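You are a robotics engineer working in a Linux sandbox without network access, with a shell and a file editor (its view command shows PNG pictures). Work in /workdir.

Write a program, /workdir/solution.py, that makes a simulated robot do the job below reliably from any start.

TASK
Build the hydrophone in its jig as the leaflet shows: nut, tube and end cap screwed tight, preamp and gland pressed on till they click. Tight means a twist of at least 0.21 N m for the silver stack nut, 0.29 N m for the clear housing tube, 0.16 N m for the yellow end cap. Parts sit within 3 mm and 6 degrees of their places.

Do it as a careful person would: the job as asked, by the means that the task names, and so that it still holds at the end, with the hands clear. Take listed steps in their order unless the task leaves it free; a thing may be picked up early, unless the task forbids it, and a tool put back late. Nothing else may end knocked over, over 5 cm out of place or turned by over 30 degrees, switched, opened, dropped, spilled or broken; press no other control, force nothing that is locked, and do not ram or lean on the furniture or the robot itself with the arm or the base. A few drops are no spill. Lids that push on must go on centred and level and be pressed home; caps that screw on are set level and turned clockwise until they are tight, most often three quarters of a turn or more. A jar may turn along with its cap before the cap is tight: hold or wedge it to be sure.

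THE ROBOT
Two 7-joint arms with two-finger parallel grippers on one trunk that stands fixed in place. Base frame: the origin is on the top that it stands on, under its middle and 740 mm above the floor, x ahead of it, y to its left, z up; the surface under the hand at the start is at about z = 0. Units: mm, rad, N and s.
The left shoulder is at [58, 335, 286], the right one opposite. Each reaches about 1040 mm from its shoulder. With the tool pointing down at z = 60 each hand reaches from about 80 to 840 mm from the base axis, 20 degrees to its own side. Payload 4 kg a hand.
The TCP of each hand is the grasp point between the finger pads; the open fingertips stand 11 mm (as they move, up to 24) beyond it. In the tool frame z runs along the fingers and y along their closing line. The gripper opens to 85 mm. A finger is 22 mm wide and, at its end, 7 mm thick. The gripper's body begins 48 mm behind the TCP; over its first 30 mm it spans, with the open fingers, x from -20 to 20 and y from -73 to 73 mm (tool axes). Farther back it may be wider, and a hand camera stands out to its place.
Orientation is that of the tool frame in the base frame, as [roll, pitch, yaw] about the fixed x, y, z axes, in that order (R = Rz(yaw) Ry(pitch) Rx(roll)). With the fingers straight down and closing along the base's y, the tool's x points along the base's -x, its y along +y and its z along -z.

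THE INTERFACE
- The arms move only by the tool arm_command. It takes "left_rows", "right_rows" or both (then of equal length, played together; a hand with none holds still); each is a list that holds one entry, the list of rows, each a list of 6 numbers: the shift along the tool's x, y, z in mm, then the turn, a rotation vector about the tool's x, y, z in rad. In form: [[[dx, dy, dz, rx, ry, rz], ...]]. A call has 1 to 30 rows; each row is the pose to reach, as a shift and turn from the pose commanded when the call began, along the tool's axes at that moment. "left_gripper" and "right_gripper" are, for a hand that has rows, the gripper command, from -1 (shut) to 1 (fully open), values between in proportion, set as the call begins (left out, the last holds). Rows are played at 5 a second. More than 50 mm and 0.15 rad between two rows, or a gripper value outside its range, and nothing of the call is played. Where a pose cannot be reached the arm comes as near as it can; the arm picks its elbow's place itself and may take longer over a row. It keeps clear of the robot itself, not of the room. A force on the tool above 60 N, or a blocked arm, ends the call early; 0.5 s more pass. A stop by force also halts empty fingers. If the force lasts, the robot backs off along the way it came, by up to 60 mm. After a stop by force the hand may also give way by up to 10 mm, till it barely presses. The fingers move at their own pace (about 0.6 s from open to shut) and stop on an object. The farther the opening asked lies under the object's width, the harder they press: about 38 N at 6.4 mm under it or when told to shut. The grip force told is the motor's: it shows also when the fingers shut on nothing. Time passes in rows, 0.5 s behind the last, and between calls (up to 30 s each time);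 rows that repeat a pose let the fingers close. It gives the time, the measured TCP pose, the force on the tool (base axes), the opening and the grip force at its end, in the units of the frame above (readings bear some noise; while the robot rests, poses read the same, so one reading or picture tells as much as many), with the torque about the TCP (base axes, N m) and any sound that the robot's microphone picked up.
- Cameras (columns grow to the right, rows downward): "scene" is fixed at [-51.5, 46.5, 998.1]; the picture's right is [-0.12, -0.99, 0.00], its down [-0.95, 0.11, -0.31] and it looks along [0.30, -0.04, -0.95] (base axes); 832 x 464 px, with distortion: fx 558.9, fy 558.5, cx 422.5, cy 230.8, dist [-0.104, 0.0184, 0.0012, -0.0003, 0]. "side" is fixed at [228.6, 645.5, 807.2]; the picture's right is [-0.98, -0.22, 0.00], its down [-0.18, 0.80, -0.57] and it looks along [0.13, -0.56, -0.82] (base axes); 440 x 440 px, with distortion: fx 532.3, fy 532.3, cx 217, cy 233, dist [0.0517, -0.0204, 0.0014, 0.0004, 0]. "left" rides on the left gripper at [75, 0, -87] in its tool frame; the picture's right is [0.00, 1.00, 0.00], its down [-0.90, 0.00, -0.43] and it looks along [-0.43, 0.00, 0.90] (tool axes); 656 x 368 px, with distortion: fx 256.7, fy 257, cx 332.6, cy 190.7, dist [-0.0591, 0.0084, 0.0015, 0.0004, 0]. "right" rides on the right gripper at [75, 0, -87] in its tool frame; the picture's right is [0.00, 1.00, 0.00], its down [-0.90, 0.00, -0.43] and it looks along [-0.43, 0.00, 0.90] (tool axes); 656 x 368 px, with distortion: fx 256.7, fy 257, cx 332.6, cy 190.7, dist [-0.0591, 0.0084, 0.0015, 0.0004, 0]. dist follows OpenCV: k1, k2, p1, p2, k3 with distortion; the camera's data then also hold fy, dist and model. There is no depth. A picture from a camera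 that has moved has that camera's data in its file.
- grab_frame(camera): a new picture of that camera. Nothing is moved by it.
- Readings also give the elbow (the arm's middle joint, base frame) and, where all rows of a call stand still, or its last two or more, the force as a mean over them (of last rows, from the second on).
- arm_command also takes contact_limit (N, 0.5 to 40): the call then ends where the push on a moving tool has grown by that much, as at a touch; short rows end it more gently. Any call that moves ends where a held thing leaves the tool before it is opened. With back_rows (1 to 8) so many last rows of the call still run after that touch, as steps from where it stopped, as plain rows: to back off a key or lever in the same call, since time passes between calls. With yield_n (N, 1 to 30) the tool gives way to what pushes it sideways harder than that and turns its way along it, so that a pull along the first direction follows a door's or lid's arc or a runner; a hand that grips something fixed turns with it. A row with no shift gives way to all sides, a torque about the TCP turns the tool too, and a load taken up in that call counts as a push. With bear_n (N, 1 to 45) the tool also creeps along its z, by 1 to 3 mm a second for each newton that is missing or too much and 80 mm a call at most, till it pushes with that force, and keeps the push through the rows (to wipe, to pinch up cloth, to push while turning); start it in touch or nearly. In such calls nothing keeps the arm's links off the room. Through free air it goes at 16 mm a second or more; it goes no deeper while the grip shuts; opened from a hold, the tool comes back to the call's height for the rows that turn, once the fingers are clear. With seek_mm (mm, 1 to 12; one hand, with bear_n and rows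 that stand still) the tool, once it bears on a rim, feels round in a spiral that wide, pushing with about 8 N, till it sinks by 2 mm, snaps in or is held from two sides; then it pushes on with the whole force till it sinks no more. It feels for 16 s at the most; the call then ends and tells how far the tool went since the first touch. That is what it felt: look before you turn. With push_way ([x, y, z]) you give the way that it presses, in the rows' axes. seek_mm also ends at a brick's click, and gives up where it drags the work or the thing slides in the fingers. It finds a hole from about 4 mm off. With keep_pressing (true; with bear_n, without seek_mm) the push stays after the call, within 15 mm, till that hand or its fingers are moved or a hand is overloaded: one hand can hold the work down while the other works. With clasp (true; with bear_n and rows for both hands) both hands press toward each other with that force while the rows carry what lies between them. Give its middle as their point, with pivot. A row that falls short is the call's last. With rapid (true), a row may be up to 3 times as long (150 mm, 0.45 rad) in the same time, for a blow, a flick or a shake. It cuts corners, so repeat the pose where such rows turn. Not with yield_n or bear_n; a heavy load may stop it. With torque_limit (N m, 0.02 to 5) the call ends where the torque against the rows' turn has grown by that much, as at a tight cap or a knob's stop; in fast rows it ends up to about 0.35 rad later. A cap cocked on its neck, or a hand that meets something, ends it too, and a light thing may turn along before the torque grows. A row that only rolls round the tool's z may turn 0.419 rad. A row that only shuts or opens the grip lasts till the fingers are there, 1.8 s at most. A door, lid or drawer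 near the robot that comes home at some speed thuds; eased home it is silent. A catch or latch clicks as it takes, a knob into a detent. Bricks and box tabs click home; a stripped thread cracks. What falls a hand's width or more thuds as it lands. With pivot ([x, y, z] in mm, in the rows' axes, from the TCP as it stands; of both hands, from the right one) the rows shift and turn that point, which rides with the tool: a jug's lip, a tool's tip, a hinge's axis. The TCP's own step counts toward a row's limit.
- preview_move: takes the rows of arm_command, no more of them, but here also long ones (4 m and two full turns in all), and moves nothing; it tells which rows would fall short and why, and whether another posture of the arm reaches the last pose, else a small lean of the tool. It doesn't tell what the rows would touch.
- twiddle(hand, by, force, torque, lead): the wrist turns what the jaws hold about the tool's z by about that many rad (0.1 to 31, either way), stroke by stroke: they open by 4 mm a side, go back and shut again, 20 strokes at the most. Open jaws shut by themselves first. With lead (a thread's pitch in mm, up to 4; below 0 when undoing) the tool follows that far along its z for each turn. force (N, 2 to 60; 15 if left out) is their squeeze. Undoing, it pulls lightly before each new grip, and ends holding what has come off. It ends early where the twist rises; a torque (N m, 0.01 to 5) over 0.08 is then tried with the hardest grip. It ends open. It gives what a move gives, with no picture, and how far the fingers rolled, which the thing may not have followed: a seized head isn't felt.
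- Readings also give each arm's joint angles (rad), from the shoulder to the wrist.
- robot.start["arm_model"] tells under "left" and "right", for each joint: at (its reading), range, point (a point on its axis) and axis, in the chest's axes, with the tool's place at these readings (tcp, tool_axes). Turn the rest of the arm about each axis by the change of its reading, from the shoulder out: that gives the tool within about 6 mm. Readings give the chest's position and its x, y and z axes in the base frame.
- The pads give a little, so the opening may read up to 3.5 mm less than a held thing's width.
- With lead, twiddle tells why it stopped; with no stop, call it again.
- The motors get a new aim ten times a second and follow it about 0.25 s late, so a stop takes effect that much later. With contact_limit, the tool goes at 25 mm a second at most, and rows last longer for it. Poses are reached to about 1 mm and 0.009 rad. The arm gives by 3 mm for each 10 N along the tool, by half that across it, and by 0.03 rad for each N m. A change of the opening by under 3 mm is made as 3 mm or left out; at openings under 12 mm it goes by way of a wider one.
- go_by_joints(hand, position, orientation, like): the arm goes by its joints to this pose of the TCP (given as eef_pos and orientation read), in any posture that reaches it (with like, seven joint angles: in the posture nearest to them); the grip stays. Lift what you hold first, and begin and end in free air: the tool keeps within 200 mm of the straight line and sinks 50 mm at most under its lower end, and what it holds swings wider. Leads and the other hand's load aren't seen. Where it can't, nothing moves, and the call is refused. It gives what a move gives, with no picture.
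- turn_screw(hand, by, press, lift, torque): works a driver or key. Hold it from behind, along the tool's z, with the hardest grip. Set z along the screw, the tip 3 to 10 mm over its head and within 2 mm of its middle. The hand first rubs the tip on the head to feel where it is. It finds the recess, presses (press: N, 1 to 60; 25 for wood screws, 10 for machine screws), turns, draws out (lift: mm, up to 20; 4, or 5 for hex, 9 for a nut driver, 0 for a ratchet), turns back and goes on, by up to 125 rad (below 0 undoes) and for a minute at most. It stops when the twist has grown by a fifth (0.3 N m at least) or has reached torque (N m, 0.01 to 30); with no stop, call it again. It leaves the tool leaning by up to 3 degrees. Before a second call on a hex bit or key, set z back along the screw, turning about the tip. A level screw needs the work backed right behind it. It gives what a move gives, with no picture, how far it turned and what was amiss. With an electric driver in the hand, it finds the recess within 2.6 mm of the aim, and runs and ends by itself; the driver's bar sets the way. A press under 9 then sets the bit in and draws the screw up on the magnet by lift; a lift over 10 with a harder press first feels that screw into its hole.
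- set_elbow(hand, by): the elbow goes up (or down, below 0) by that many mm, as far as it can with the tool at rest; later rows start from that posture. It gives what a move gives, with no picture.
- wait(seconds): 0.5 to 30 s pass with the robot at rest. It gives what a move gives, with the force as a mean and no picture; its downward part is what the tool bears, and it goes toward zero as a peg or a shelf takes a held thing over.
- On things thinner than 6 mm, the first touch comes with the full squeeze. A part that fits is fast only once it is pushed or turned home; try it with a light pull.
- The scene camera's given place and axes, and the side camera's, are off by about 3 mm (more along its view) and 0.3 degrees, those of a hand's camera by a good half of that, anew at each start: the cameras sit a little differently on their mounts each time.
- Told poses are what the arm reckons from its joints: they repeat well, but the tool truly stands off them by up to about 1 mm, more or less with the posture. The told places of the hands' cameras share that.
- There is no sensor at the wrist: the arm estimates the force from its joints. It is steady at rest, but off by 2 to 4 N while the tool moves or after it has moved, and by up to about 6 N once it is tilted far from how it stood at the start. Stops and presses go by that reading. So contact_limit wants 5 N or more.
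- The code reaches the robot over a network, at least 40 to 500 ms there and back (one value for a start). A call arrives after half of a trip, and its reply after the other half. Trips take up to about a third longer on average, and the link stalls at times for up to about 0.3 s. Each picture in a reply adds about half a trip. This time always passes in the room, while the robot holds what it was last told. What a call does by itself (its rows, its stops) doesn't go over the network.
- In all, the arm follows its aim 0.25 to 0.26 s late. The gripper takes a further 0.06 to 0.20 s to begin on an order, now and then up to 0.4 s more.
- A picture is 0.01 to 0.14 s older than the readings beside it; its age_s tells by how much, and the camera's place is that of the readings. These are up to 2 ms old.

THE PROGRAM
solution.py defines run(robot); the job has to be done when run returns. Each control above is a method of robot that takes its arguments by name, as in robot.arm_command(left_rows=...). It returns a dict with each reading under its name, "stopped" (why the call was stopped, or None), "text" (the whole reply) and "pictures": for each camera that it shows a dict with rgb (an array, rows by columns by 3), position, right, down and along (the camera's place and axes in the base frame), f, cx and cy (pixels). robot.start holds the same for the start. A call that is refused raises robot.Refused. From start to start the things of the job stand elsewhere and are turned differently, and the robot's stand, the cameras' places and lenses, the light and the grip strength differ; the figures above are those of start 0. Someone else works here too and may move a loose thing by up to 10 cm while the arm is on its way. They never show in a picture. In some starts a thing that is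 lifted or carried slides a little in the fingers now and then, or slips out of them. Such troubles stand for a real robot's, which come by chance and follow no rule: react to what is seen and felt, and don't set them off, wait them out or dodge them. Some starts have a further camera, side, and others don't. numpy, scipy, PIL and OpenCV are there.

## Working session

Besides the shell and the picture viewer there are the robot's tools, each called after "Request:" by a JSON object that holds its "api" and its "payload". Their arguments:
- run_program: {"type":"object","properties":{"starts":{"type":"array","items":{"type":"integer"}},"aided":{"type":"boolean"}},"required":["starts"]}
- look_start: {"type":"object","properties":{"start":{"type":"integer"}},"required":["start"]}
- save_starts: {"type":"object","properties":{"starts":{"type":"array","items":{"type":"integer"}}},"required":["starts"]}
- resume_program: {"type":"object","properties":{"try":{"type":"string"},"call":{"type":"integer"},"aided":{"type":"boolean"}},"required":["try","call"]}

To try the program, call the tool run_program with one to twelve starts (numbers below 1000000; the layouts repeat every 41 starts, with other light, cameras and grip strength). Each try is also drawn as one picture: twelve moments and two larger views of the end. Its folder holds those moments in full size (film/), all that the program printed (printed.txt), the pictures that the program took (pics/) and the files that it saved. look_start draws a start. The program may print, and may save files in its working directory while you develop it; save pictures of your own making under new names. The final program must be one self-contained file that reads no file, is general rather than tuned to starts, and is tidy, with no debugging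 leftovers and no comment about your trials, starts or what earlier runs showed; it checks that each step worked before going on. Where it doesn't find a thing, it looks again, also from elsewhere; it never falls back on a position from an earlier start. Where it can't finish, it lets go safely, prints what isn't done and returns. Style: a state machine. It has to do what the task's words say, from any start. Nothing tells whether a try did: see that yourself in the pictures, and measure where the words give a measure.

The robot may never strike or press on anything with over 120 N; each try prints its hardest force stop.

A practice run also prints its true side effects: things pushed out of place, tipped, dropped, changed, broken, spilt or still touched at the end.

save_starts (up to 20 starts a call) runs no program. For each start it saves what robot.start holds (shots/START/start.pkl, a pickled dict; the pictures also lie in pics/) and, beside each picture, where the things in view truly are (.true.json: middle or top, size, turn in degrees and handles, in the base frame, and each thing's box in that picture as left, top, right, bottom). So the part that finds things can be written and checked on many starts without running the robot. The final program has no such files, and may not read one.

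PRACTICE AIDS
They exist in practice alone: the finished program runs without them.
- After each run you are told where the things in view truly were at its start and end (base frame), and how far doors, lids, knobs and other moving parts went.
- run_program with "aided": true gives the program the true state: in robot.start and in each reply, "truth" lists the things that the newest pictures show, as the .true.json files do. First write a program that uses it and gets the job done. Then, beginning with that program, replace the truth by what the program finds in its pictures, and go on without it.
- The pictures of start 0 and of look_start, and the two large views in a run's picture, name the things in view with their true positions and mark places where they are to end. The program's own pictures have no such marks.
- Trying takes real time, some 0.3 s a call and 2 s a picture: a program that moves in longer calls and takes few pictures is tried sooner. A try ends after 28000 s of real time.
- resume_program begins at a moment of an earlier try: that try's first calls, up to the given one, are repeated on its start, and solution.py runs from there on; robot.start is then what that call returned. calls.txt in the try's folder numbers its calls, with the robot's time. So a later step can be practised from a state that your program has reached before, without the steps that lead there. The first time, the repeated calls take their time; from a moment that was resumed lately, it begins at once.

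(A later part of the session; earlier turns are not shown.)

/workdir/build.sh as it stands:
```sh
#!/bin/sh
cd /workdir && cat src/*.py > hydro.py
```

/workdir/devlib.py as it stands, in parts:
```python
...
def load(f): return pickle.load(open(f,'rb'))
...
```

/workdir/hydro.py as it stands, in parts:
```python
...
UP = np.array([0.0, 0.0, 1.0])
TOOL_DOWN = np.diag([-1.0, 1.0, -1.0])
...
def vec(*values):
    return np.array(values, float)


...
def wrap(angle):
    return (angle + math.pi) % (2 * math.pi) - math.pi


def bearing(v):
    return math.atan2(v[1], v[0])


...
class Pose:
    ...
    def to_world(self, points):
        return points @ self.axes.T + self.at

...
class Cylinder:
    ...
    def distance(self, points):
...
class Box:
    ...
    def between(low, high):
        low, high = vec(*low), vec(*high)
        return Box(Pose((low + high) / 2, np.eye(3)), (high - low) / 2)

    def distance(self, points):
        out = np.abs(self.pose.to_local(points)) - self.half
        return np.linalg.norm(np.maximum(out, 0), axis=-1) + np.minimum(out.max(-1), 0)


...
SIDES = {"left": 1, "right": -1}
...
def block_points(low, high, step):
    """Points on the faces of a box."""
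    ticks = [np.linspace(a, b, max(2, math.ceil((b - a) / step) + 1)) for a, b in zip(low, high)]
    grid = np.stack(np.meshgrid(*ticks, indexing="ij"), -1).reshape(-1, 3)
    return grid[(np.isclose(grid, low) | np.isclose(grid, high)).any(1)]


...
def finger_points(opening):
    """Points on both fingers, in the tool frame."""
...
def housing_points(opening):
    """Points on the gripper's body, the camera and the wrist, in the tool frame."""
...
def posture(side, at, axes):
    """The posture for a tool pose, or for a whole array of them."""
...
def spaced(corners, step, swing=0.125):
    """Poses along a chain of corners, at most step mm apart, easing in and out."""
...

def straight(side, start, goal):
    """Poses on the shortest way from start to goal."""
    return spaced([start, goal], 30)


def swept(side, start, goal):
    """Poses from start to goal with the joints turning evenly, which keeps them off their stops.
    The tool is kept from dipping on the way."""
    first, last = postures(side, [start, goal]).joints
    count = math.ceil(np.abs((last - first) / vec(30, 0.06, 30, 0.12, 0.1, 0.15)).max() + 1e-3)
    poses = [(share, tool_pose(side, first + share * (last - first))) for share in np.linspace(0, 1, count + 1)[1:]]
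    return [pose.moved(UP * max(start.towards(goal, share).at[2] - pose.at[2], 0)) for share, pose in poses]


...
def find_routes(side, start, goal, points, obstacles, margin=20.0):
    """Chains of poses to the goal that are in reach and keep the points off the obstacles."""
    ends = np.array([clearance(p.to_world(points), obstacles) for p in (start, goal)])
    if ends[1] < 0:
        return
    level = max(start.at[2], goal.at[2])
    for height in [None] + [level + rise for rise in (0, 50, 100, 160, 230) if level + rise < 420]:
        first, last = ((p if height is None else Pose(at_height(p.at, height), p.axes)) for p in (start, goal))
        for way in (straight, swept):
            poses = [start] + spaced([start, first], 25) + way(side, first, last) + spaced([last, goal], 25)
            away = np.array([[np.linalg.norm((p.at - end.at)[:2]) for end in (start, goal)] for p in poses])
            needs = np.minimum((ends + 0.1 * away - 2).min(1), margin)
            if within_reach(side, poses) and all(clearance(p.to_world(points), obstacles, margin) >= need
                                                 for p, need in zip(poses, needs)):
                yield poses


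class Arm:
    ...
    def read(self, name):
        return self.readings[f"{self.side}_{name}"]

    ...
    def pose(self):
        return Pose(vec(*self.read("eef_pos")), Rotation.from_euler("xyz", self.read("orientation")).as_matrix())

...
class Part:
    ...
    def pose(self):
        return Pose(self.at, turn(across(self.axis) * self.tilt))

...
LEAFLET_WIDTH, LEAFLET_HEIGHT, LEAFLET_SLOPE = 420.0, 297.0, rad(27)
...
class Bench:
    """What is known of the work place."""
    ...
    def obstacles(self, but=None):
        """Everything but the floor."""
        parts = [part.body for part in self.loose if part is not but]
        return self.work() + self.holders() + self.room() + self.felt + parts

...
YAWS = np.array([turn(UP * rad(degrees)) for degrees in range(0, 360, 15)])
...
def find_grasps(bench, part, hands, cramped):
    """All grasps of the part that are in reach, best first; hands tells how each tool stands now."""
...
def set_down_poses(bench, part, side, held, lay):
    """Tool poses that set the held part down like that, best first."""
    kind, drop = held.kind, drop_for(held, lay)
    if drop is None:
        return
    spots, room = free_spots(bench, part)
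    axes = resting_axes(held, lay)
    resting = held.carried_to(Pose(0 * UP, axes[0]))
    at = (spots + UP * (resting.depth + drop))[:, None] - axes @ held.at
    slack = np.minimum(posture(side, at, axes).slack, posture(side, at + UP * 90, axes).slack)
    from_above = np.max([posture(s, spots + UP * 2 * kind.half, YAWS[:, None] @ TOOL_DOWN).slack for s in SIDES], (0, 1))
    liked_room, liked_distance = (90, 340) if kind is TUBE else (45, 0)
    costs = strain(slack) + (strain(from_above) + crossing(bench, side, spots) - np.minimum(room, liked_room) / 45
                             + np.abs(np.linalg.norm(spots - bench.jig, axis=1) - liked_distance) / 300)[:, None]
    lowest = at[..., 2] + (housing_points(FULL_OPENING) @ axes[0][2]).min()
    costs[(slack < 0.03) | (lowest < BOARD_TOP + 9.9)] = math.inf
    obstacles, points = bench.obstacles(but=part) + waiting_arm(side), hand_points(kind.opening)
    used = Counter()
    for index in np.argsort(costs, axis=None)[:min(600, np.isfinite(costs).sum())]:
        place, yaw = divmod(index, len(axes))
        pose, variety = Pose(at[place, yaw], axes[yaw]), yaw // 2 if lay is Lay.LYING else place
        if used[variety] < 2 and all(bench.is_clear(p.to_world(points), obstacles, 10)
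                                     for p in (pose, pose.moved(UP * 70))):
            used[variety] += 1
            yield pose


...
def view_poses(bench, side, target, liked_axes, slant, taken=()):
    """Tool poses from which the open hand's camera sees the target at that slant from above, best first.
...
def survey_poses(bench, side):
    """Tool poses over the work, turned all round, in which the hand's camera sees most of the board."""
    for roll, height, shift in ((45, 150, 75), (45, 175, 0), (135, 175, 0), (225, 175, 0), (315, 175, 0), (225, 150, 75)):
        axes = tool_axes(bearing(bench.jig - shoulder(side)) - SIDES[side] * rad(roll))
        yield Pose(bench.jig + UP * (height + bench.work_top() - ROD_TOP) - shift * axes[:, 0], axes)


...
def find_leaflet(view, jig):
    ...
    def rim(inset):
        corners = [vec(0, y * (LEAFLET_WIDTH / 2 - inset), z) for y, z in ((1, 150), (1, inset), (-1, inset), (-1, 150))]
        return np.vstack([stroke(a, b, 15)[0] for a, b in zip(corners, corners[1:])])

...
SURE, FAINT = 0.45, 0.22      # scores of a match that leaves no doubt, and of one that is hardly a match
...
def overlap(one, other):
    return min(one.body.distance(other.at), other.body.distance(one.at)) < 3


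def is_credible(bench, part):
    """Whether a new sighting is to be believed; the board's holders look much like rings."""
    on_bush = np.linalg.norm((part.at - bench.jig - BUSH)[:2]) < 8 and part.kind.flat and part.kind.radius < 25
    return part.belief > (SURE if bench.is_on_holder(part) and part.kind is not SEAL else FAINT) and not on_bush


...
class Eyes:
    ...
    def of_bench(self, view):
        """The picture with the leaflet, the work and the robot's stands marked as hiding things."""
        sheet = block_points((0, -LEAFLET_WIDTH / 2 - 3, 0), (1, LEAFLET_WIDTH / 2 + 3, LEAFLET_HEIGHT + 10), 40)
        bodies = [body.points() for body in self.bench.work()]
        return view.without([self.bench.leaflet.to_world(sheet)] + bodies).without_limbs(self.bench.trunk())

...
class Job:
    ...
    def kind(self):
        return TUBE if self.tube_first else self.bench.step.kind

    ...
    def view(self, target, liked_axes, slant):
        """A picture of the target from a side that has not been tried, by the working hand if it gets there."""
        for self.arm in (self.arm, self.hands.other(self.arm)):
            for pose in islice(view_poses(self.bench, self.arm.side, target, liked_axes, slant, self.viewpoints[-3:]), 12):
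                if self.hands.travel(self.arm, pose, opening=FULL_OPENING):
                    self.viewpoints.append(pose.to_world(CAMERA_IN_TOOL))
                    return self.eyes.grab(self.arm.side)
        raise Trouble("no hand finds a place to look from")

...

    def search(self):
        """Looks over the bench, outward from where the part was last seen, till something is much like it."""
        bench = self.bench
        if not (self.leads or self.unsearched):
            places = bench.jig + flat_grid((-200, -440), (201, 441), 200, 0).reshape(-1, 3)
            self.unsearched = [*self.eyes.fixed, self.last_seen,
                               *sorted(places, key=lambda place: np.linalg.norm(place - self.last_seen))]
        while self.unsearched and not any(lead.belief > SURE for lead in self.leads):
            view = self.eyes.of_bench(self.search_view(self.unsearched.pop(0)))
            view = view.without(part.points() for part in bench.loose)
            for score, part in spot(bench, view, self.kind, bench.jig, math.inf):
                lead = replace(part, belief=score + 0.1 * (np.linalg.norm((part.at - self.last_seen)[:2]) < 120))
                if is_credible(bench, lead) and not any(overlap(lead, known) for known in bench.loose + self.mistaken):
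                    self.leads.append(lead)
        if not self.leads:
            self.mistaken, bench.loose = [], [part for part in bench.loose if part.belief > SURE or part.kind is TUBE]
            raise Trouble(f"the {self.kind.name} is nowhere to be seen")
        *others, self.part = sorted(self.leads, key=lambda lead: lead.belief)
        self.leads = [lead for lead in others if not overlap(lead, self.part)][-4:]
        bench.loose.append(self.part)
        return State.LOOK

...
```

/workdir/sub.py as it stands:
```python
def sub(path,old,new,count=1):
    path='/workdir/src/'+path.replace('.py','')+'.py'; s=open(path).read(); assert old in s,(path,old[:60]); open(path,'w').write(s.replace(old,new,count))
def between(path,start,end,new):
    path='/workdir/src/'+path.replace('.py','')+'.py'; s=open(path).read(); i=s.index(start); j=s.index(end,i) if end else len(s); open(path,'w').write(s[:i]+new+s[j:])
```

```bash
cd /workdir && grep -l "def of_bench" src/*; python - <<'E'
from sub import *
sub('h_stock','''        """The picture with the leaflet, the work and the robot's stands marked as hiding things."""
        sheet = block_points((0, -LEAFLET_WIDTH / 2 - 3, 0), (1,''','''        """The picture with the leaflet's drawings, the work and the robot's stands marked as hiding things."""
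        sheet = block_points((0, -LEAFLET_WIDTH / 2 - 3, 16), (1,''')
sub('j_job','''                if is_credible(bench, lead) and not any(overlap(lead, known) for known in bench.loose + self.mistaken):
                    self.leads.append(lead)
''','''                if self.is_worth_a_look(lead):
                    self.leads.append(lead)
''')
sub('j_job','''    def search(self):
''','''    def is_worth_a_look(self, lead):
        """A lead that was not borne out gets a second look only if it is a clear one."""
        return (is_credible(self.bench, lead) and not any(overlap(lead, known) for known in self.bench.loose)
                and sum(overlap(lead, mistake) for mistake in self.mistaken) <= (lead.belief > SURE))

    def search(self):
''')
E
./build.sh; head -20 runs/040_start102/log.txt | cut -c1-220; export OMP_NUM_THREADS=1; python - <<'E'
import pickle
from harness import *
f=open('runs/040_start102/states.pkl','rb'); sts=[]
while True:
    try: sts.append(pickle.load(f))
    except EOFError: break
st=next(s for s in sts if s['state']=='PICK'); bench=Bench(st['bench']['mast_top']); bench.__dict__.update(st['bench']); part=st['job']['part']
print(part.at,part.axis,[(p.kind.name,p.at.round(),p.axis.round(2)) for p in bench.loose if np.linalg.norm(p.at-part.at)<80])
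hands={s:a[0] for s,a in st['arms'].items()}
for cramped in(False,True):
    g=find_grasps(bench,part,hands,cramped); print(cramped,len(g))
    obs=bench.obstacles(but=part)
    res=[]
    for x in g:
        fi,ho=finger_points(x.pinch.opening),housing_points(x.pinch.opening)
        cf=[round(float(o.distance(x.pose.to_world(fi)).min()),1) for o in obs]; ch=[round(float(o.distance(x.pose.to_world(ho)).min()),1) for o in obs]
        res.append((min(min(cf),min(ch)-5),x.side,x.pose.axes[:,1].round(2),x.pose.axes[:,2].round(2),min(cf),type(obs[np.argmin(cf)]).__name__,min(ch),type(obs[np.argmin(ch)]).__name__))
    for r in sorted(res,key=lambda r:-r[0])[:6]: print('  ',r)
E
```

```text
src/h_stock.py
[177 308] RECOVER 0 r cpu 1
[177 308] CHOOSE 0 r cpu 1
[177 308] SEARCH 0 r cpu 1
[181 317] LOOK 0 r cpu 2
[187 326]     take_stock seal  0.63; stack nut [483.6 -13.4  12.5] ax [-0.5   0.21  0.84] true [483.0, -14.0, 10.0] tilt 31 err [0.6 0.6 2.5] 0.54; cable 0.41
[187 326] PICK 0 r cpu 5
[187 326] TROUBLE no hand gets at the stack nut
[187 326] RECOVER 0 r cpu 6
[187 326] CHOOSE 0 r cpu 6
[187 326] LOOK 0 r cpu 6
[194 342]     take_stock seal  0.61; cable 0.45
[194 342] TROUBLE the stack nut is not where it was seen
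[194 342] RECOVER 0 r cpu 9
[194 342] CHOOSE 0 r cpu 9
[194 342] SEARCH 0 r cpu 9
[268 451] LOOK 0 r cpu 23
[280 474]     take_stock 
[280 474] TROUBLE the stack nut is not where it was seen
[280 474] RECOVER 0 l cpu 26
[280 474] CHOOSE 0 l cpu 26
[483.63257132 -13.41970728  12.48653652] [-0.49881828  0.2140839   0.83985023] [('stack nut', array([484., -13.,  12.]), array([-0.5 ,  0.21,  0.84])), ('cable gland', array([474.,  23.,  10.]), array([-0.05, -1.  ,  0.05]))]
False 42
   (-7.0, 'right', array([-0.18, -0.97,  0.14]), array([ 0.5 , -0.21, -0.84]), -7.0, 'Box', 32.9, 'Box')
   (-7.0, 'right', array([ 0.18,  0.97, -0.14]), array([ 0.5 , -0.21, -0.84]), -7.0, 'Box', 19.2, 'Cylinder')
   (-7.0, 'left', array([ 0.18,  0.97, -0.14]), array([ 0.5 , -0.21, -0.84]), -7.0, 'Box', 19.2, 'Cylinder')
   (-7.3, 'right', array([ 0.27, -0.88,  0.38]), array([ 0.5 , -0.21, -0.84]), -7.3, 'Cylinder', 19.1, 'Cylinder')
   (-7.3, 'right', array([-0.27,  0.88, -0.38]), array([ 0.5 , -0.21, -0.84]), -7.3, 'Cylinder', 19.1, 'Cylinder')
   (-7.3, 'left', array([-0.27,  0.88, -0.38]), array([ 0.5 , -0.21, -0.84]), -7.3, 'Cylinder', 19.1, 'Cylinder')
True 42
   (-6.7, 'right', array([ 0.04, -0.96,  0.27]), array([ 0.5 , -0.21, -0.84]), -6.7, 'Cylinder', 27.4, 'Cylinder')
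   (-6.7, 'right', array([-0.04,  0.96, -0.27]), array([ 0.5 , -0.21, -0.84]), -6.7, 'Cylinder', 14.2, 'Cylinder')
   (-6.7, 'left', array([-0.04,  0.96, -0.27]), array([ 0.5 , -0.21, -0.84]), -6.7, 'Cylinder', 14.2, 'Cylinder')
   (-6.9, 'right', array([-0.18, -0.97,  0.14]), array([ 0.5 , -0.21, -0.84]), -6.9, 'Box', 32.9, 'Box')
   (-6.9, 'right', array([ 0.18,  0.97, -0.14]), array([ 0.5 , -0.21, -0.84]), -6.9, 'Box', 19.2, 'Cylinder')
   (-6.9, 'left', array([ 0.18,  0.97, -0.14]), array([ 0.5 , -0.21, -0.84]), -6.9, 'Box', 19.2, 'Cylinder')
```

```bash
cd /workdir && cat src/a_geometry.py src/b_body.py
```

```text
"""Builds the hydrophone in its jig with a two-armed robot. Units: mm, rad, N."""
import math
from collections import Counter
from contextlib import suppress
from copy import copy
from dataclasses import dataclass, field, replace
from enum import Enum, auto
from functools import cache, cached_property, lru_cache
from itertools import chain, islice, product

import cv2
import numpy as np
from scipy.optimize import least_squares
from scipy.spatial.transform import Rotation

# ---------------------------------------------------------------- geometry

UP = np.array([0.0, 0.0, 1.0])
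TOOL_DOWN = np.diag([-1.0, 1.0, -1.0])
rad = math.radians


def vec(*values):
    return np.array(values, float)


def unit(v):
    return v / np.sqrt((v * v).sum(-1, keepdims=True) + 1e-24)


def turn(rotvec):
    return cv2.Rodrigues(rotvec)[0]


def rotvec_of(matrix):
    return Rotation.from_matrix(matrix).as_rotvec()


def wrap(angle):
    return (angle + math.pi) % (2 * math.pi) - math.pi


def bearing(v):
    return math.atan2(v[1], v[0])


def heading(angle):
    return vec(math.cos(angle), math.sin(angle), 0)


def angle_between(a, b):
    return math.acos(min(max(unit(a) @ unit(b), -1), 1))


def across(direction):
    """A level direction at right angles to the given one."""
    return unit(vec(-direction[1], direction[0] + 1e-7, 0))


def shortest_turn(a, b):
    """The least rotation that takes direction a to direction b."""
    return turn(unit(np.cross(a, b) + 1e-7 * across(a)) * angle_between(a, b))


def at_height(point, z):
    return vec(point[0], point[1], z)


def hoop(radius, height, spacing):
    """Points round a circle, and the directions out from its middle."""
    angles = np.linspace(0, 2 * math.pi, max(10, round(2 * math.pi * radius / spacing)), endpoint=False)
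    outward = np.column_stack([np.cos(angles), np.sin(angles), 0 * angles])
    return radius * outward + UP * height, outward


def stroke(start, end, spacing):
    """Points along a line, and its direction at each."""
    count = math.ceil(np.linalg.norm(end - start) / spacing)
    return start + (np.arange(count)[:, None] + 0.5) / count * (end - start), np.tile(unit(end - start), (count, 1))


def tool_axes(yaw, lean=0.0):
    """Fingers down, camera on the side opposite to yaw; lean > 0 lowers the camera's side."""
    return turn(UP * yaw) @ turn(vec(0, -lean, 0)) @ TOOL_DOWN


def yaw_of(axes):
    """The yaw of a tool, once its fingers are turned straight down."""
    return bearing(-(shortest_turn(axes[:, 2], -UP) @ axes)[:, 0])


@dataclass
class Pose:
    at: np.ndarray
    axes: np.ndarray

    def to_world(self, points):
        return points @ self.axes.T + self.at

    def to_local(self, points):
        return (points - self.at) @ self.axes

    def moved(self, shift):
        return Pose(self.at + shift, self.axes)

    def towards(self, other, share):
        swing = rotvec_of(self.axes.T @ other.axes)
        return Pose(self.at + share * (other.at - self.at), self.axes @ turn(share * swing))


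@dataclass
class Cylinder:
    """An obstacle between two end points."""
    foot: np.ndarray
    head: np.ndarray
    radius: float

    @staticmethod
    def standing(place, radius, top, bottom=-20.0):
        return Cylinder(at_height(place, bottom), at_height(place, top), radius)

    def points(self, spacing=12.0):
        """Points round the cylinder."""
        length = np.linalg.norm(self.head - self.foot)
        pose = Pose(self.foot, shortest_turn(UP, self.head - self.foot))
        heights = np.linspace(0, length, 2 + int(length / spacing / 2))
        return pose.to_world(np.vstack([hoop(self.radius, height, spacing)[0] for height in heights]))

    def distance(self, points):
        half = np.linalg.norm(self.head - self.foot) / 2
        axis = unit(self.head - self.foot)
        offset = points - (self.foot + self.head) / 2
        along = offset @ axis
        out = np.sqrt(np.maximum((offset ** 2).sum(-1) - along ** 2, 0)) - self.radius
        over = np.abs(along) - half
        return np.hypot(np.maximum(out, 0), np.maximum(over, 0)) + np.minimum(np.maximum(out, over), 0)


@dataclass
class Box:
    """An obstacle with a pose and half sizes."""
    pose: Pose
    half: np.ndarray

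    @staticmethod
    def between(low, high):
        low, high = vec(*low), vec(*high)
        return Box(Pose((low + high) / 2, np.eye(3)), (high - low) / 2)

    def distance(self, points):
        out = np.abs(self.pose.to_local(points)) - self.half
        return np.linalg.norm(np.maximum(out, 0), axis=-1) + np.minimum(out.max(-1), 0)


def clearance(points, obstacles, enough=40.0):
    """The least distance from the points to any obstacle; from `enough` on it is not told apart."""
    middle = (points.min(0) + points.max(0)) / 2
    spread = np.linalg.norm(points - middle, axis=1).max()
    near = (o for o in obstacles if o.distance(middle) < spread + enough)
    return min([enough] + [float(o.distance(points).min()) for o in near])


# ---------------------------------------------------------------- the robot's body

SIDES = {"left": 1, "right": -1}
UPPER_ARM, FOREARM, WRIST_TO_TCP = 421.0, 314.5, 309.5
CAMERA_IN_TOOL = vec(75, 0, -87)
PAD_HALF, PALM, FULL_OPENING = 11.0, 46.0, 85.0
PARKED = {side: Pose(vec(430, 420 * sign, 290), tool_axes(rad(-90 * sign))) for side, sign in SIDES.items()}
PARKED_JOINTS = [-0.22, 0.2, 0.0, 1.69, 0.0, 1.25, -1.35]


def shoulder(side):
    return vec(58, 335 * SIDES[side], 286)


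def tip_reach(opening):
    """How far the fingertips stand beyond the TCP."""
    return float(np.interp(opening, [0, 20, 38, 57, 70.6, 85.3], [23.7, 23.8, 22.4, 19.2, 15.8, 10.7]))


def block_points(low, high, step):
    """Points on the faces of a box."""
    ticks = [np.linspace(a, b, max(2, math.ceil((b - a) / step) + 1)) for a, b in zip(low, high)]
    grid = np.stack(np.meshgrid(*ticks, indexing="ij"), -1).reshape(-1, 3)
    return grid[(np.isclose(grid, low) | np.isclose(grid, high)).any(1)]


@cache
def finger_points(opening):
    """Points on both fingers, in the tool frame."""
    y, tip = opening / 2, tip_reach(opening)
    one = np.vstack([block_points((-11, y, tip - 10), (11, y + 7, tip), 4),
                     block_points((-11, y, tip - 38), (11, y + 14, tip - 10), 7),
                     block_points((-17, y + 2, tip - 52), (17, y + 26, tip - 38), 9)])
    return np.vstack([one, one * vec(1, -1, 1)])


def jaw_points(opening):
    """For each finger, points round it and round its links."""
    finger = np.split(finger_points(round(opening)), 2)[0]
    link = block_points((-19, opening / 2, -75), (19, 52 + opening / 4, -50), 40)
    return [points * vec(1, side, 1) for points in (finger, link) for side in (1, -1)]


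def housing_points(opening):
    """Points on the gripper's body, the camera and the wrist, in the tool frame."""
    span = 62 + 11 * opening / FULL_OPENING
    return np.vstack([block_points((-20, -span, -88), (20, span, -PALM), 14),
                      block_points((-58, -40, -135), (40, 40, -88), 18),
                      block_points((52, -20, -125), (96, 20, -78), 14),
                      block_points((-46, -50, -200), (98, 50, -135), 26),
                      block_points((-44, -44, -340), (44, 44, -200), 44)])


@cache
def hand_points(opening):
    return np.vstack([finger_points(opening), housing_points(opening)])


@cache
def hand_envelope():
    """Points round all that the hand may take up, whatever its opening."""
    return np.vstack([block_points((-14, -54, -PALM), (14, 54, tip_reach(0)), 10), hand_points(FULL_OPENING)])


@dataclass
class Posture:
    """The arm's shape with its elbow straight up."""
    elbow: np.ndarray
    joints: np.ndarray     # the wrist's distance, bearing and height from the shoulder; its twist, bend and roll
    slack: np.ndarray      # how far the nearest joint is from its limit (below 0: out of reach)


def fold(reach):
    """The upper arm, the forearm's direction and the elbow's hinge that put the wrist there from the shoulder."""
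    span = np.linalg.norm(reach, axis=-1, keepdims=True)
    hinge = unit(np.cross(UP, reach))
    along = (span ** 2 + UPPER_ARM ** 2 - FOREARM ** 2) / (2 * span)
    upper_arm = (along * reach + np.sqrt(np.maximum(UPPER_ARM ** 2 - along ** 2, 0)) * np.cross(reach, hinge)) / span
    return upper_arm, unit(reach - upper_arm), hinge


def posture(side, at, axes):
    """The posture for a tool pose, or for a whole array of them."""
    def dot(a, b):
        return np.clip((a * b).sum(-1), -1, 1)

    fingers = axes[..., 2]
    reach = at - WRIST_TO_TCP * fingers - shoulder(side)
    upper_arm, forearm, hinge = fold(reach)
    wrist_hinge = unit(np.cross(forearm, fingers))
    x, y, height = np.moveaxis(reach, -1, 0)
    span, swing = np.linalg.norm(reach, axis=-1), np.arctan2(y, x)
    twist = np.arctan2(dot(np.cross(forearm, hinge), wrist_hinge), dot(hinge, wrist_hinge))
    bend = np.arccos(dot(forearm, fingers))
    roll = np.arctan2(-dot(wrist_hinge, axes[..., 0]), dot(wrist_hinge, axes[..., 1])) % (2 * math.pi)
    stoop = (upper_arm * np.cross(hinge, UP)).sum(-1) / UPPER_ARM     # an upright upper arm may swing round
    slack = np.min([(span - 256) / 60, (722 - span) / 100, np.maximum(0.15 + 2 * stoop, 0.05),
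                    1.7 - np.abs(swing) + np.maximum(height / span - 0.7, 0) * 3, 2.4 - np.abs(twist),
                    1.98 - bend, (bend - 0.1) * 2.5, (math.pi - 0.3 - np.abs(roll - math.pi)) / 2], 0)
    return Posture(shoulder(side) + upper_arm, np.stack([np.hypot(x, y), swing, height, twist, bend, roll], -1), slack)


def tool_pose(side, joints):
    """The tool pose for the joints of a posture."""
    distance, swing, height, twist, bend, roll = joints
    reach = distance * heading(swing) + UP * height
    _, forearm, hinge = fold(reach)
    axes = np.column_stack([np.cross(hinge, forearm), hinge, forearm])
    axes = axes @ turn(UP * twist) @ turn(vec(0, bend, 0)) @ turn(-UP * roll)
    return Pose(shoulder(side) + reach + WRIST_TO_TCP * axes[:, 2], axes)


def postures(side, poses):
    return posture(side, np.array([p.at for p in poses]), np.array([p.axes for p in poses]))


def links(side, pose, elbow, margin=0.0):
    """An arm as obstacles for the other one."""
    joints = shoulder(side), elbow, pose.to_world(-WRIST_TO_TCP * UP), pose.at
    return [Cylinder(*ends, radius + margin) for *ends, radius in zip(joints, joints[1:], (55, 52, 80))]


@cache
def waiting_arm(working_side):
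    """The other arm where it waits, with room to spare."""
    side, pose = next(item for item in PARKED.items() if item[0] != working_side)
    return links(side, pose, posture(side, pose.at, pose.axes).elbow, 30)


def strain(slack):
    """A cost that grows toward the arm's limits."""
    return np.maximum(0.4 - slack, 0) ** 2 * 10
```

```bash
cd /workdir && awk 'length>120{print FILENAME": "FNR": "length}' src/*.py; python - <<'E'
import ast,re,collections
src=open('hydro.py').read(); tree=ast.parse(src)
words=collections.Counter(re.findall(r'[A-Za-z_]\w*',re.sub(r'#.*','',re.sub(r'""".*?"""','',src,flags=re.S))))
names=set()
for n in ast.walk(tree):
    if isinstance(n,(ast.FunctionDef,ast.ClassDef)): names.add(n.name)
    if isinstance(n,ast.Name) and isinstance(n.ctx,ast.Store): names.add(n.id)
    if isinstance(n,ast.Attribute) and isinstance(n.ctx,ast.Store): names.add(n.attr)
    if isinstance(n,(ast.Import,ast.ImportFrom)): names|={a.asname or a.name for a in n.names}
print('once:',[n for n in names if words[n]<2])
for f in ast.walk(tree):
    if isinstance(f,ast.FunctionDef):
        used={n.id for n in ast.walk(f) if isinstance(n,ast.Name) and isinstance(n.ctx,ast.Load)}
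        st={n.id for n in ast.walk(f) if isinstance(n,ast.Name) and isinstance(n.ctx,ast.Store)}|{a.arg for a in f.args.args}
        u=st-used-{'_','self'}
        if u: print(f.name,u)
E
python -m pyflakes hydro.py 2>&1 | head
```

```text
src/e_plans.py: 243: 121
src/e_plans.py: 329: 122
src/g_eyes.py: 46: 121
src/j_job.py: 105: 123
once: ['retake', 'choose', 'recover', 'screw', 'pick', 'leave', 'search', 'survey', 'wrap']
straight {'side'}
python3.13: No module named pyflakes
```

```bash
cd /workdir && python - <<'E'
from sub import *
between('a_geometry','def wrap(angle):','def bearing(v):','')
between('c_arm','def straight(side, start, goal):','def swept(side','')
sub('c_arm','''        for way in (straight, swept):
            poses = [start] + spaced([start, first], 25) + way(side, first, last) + spaced([last, goal], 25)
''','''        for straight in (True, False):
            way = spaced([first, last], 30) if straight else swept(side, first, last)
            poses = [start] + spaced([start, first], 25) + way + spaced([last, goal], 25)
''')
sub('e_plans','''    from_above = np.max([posture(s, spots + UP * 2 * kind.half, YAWS[:, None] @ TOOL_DOWN).slack for s in SIDES], (0, 1))
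''','''    tops = spots + UP * 2 * kind.half
    from_above = np.max([posture(hand, tops, YAWS[:, None] @ TOOL_DOWN).slack for hand in SIDES], (0, 1))
''')
sub('e_plans','''    for roll, height, shift in ((45, 150, 75), (45, 175, 0), (135, 175, 0), (225, 175, 0), (315, 175, 0), (225, 150, 75)):
''','''    all_round = [(roll, 175, 0) for roll in (45, 135, 225, 315)]
    for roll, height, shift in ((45, 150, 75), *all_round, (225, 150, 75)):
''')
sub('g_eyes','''        corners = [vec(0, y * (LEAFLET_WIDTH / 2 - inset), z) for y, z in ((1, 150), (1, inset), (-1, inset), (-1, 150))]
''','''        y = LEAFLET_WIDTH / 2 - inset
        corners = [vec(0, y, 150), vec(0, y, inset), vec(0, -y, inset), vec(0, -y, 150)]
''')
sub('j_job','''            for pose in islice(view_poses(self.bench, self.arm.side, target, liked_axes, slant, self.viewpoints[-3:]), 12):
''','''            poses = view_poses(self.bench, self.arm.side, target, liked_axes, slant, self.viewpoints[-3:])
            for pose in islice(poses, 12):
''')
E
./build.sh; grep -n "wrap(" src/*.py harness.py | head; awk 'length>120' hydro.py; cp hydro.py solution.py; python -c "import solution"; wc solution.py
```

```text
harness.py:64:    def wrap(name,show):
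harness.py:71:    wrap('take_stock',lambda a,r:'; '.join((desc(p) if len(a)>4 and p.kind is a[4] and np.linalg.norm(p.at-a[2])<50 else p.kind.name[:5])+f' {p.belief:.2f}' for p in r))
harness.py:72:    wrap('find_again',lambda a,r:'None' if r is None else f'shift {(r.at-a[1].at).round(1)} {true_of(r)}'+sc(a[0],r))
harness.py:73:    wrap('find_held',lambda a,r:'None' if r is None else f'change {(r.at-a[2].at).round(1)} {math.degrees(angle_between(r.axis,a[2].axis)):.1f}deg {true_of(r.carried_to(a[1]))}'+sc(a[0],r.carried_to(a[1])))
harness.py:74:    wrap('find_rod',lambda a,r:f'{r.round(1)} change {(r-a[2]).round(1)}')
harness.py:75:    wrap('find_on_work',lambda a,r:desc(r)+sc(a[0],r))
  2292  13300 110700 solution.py
```

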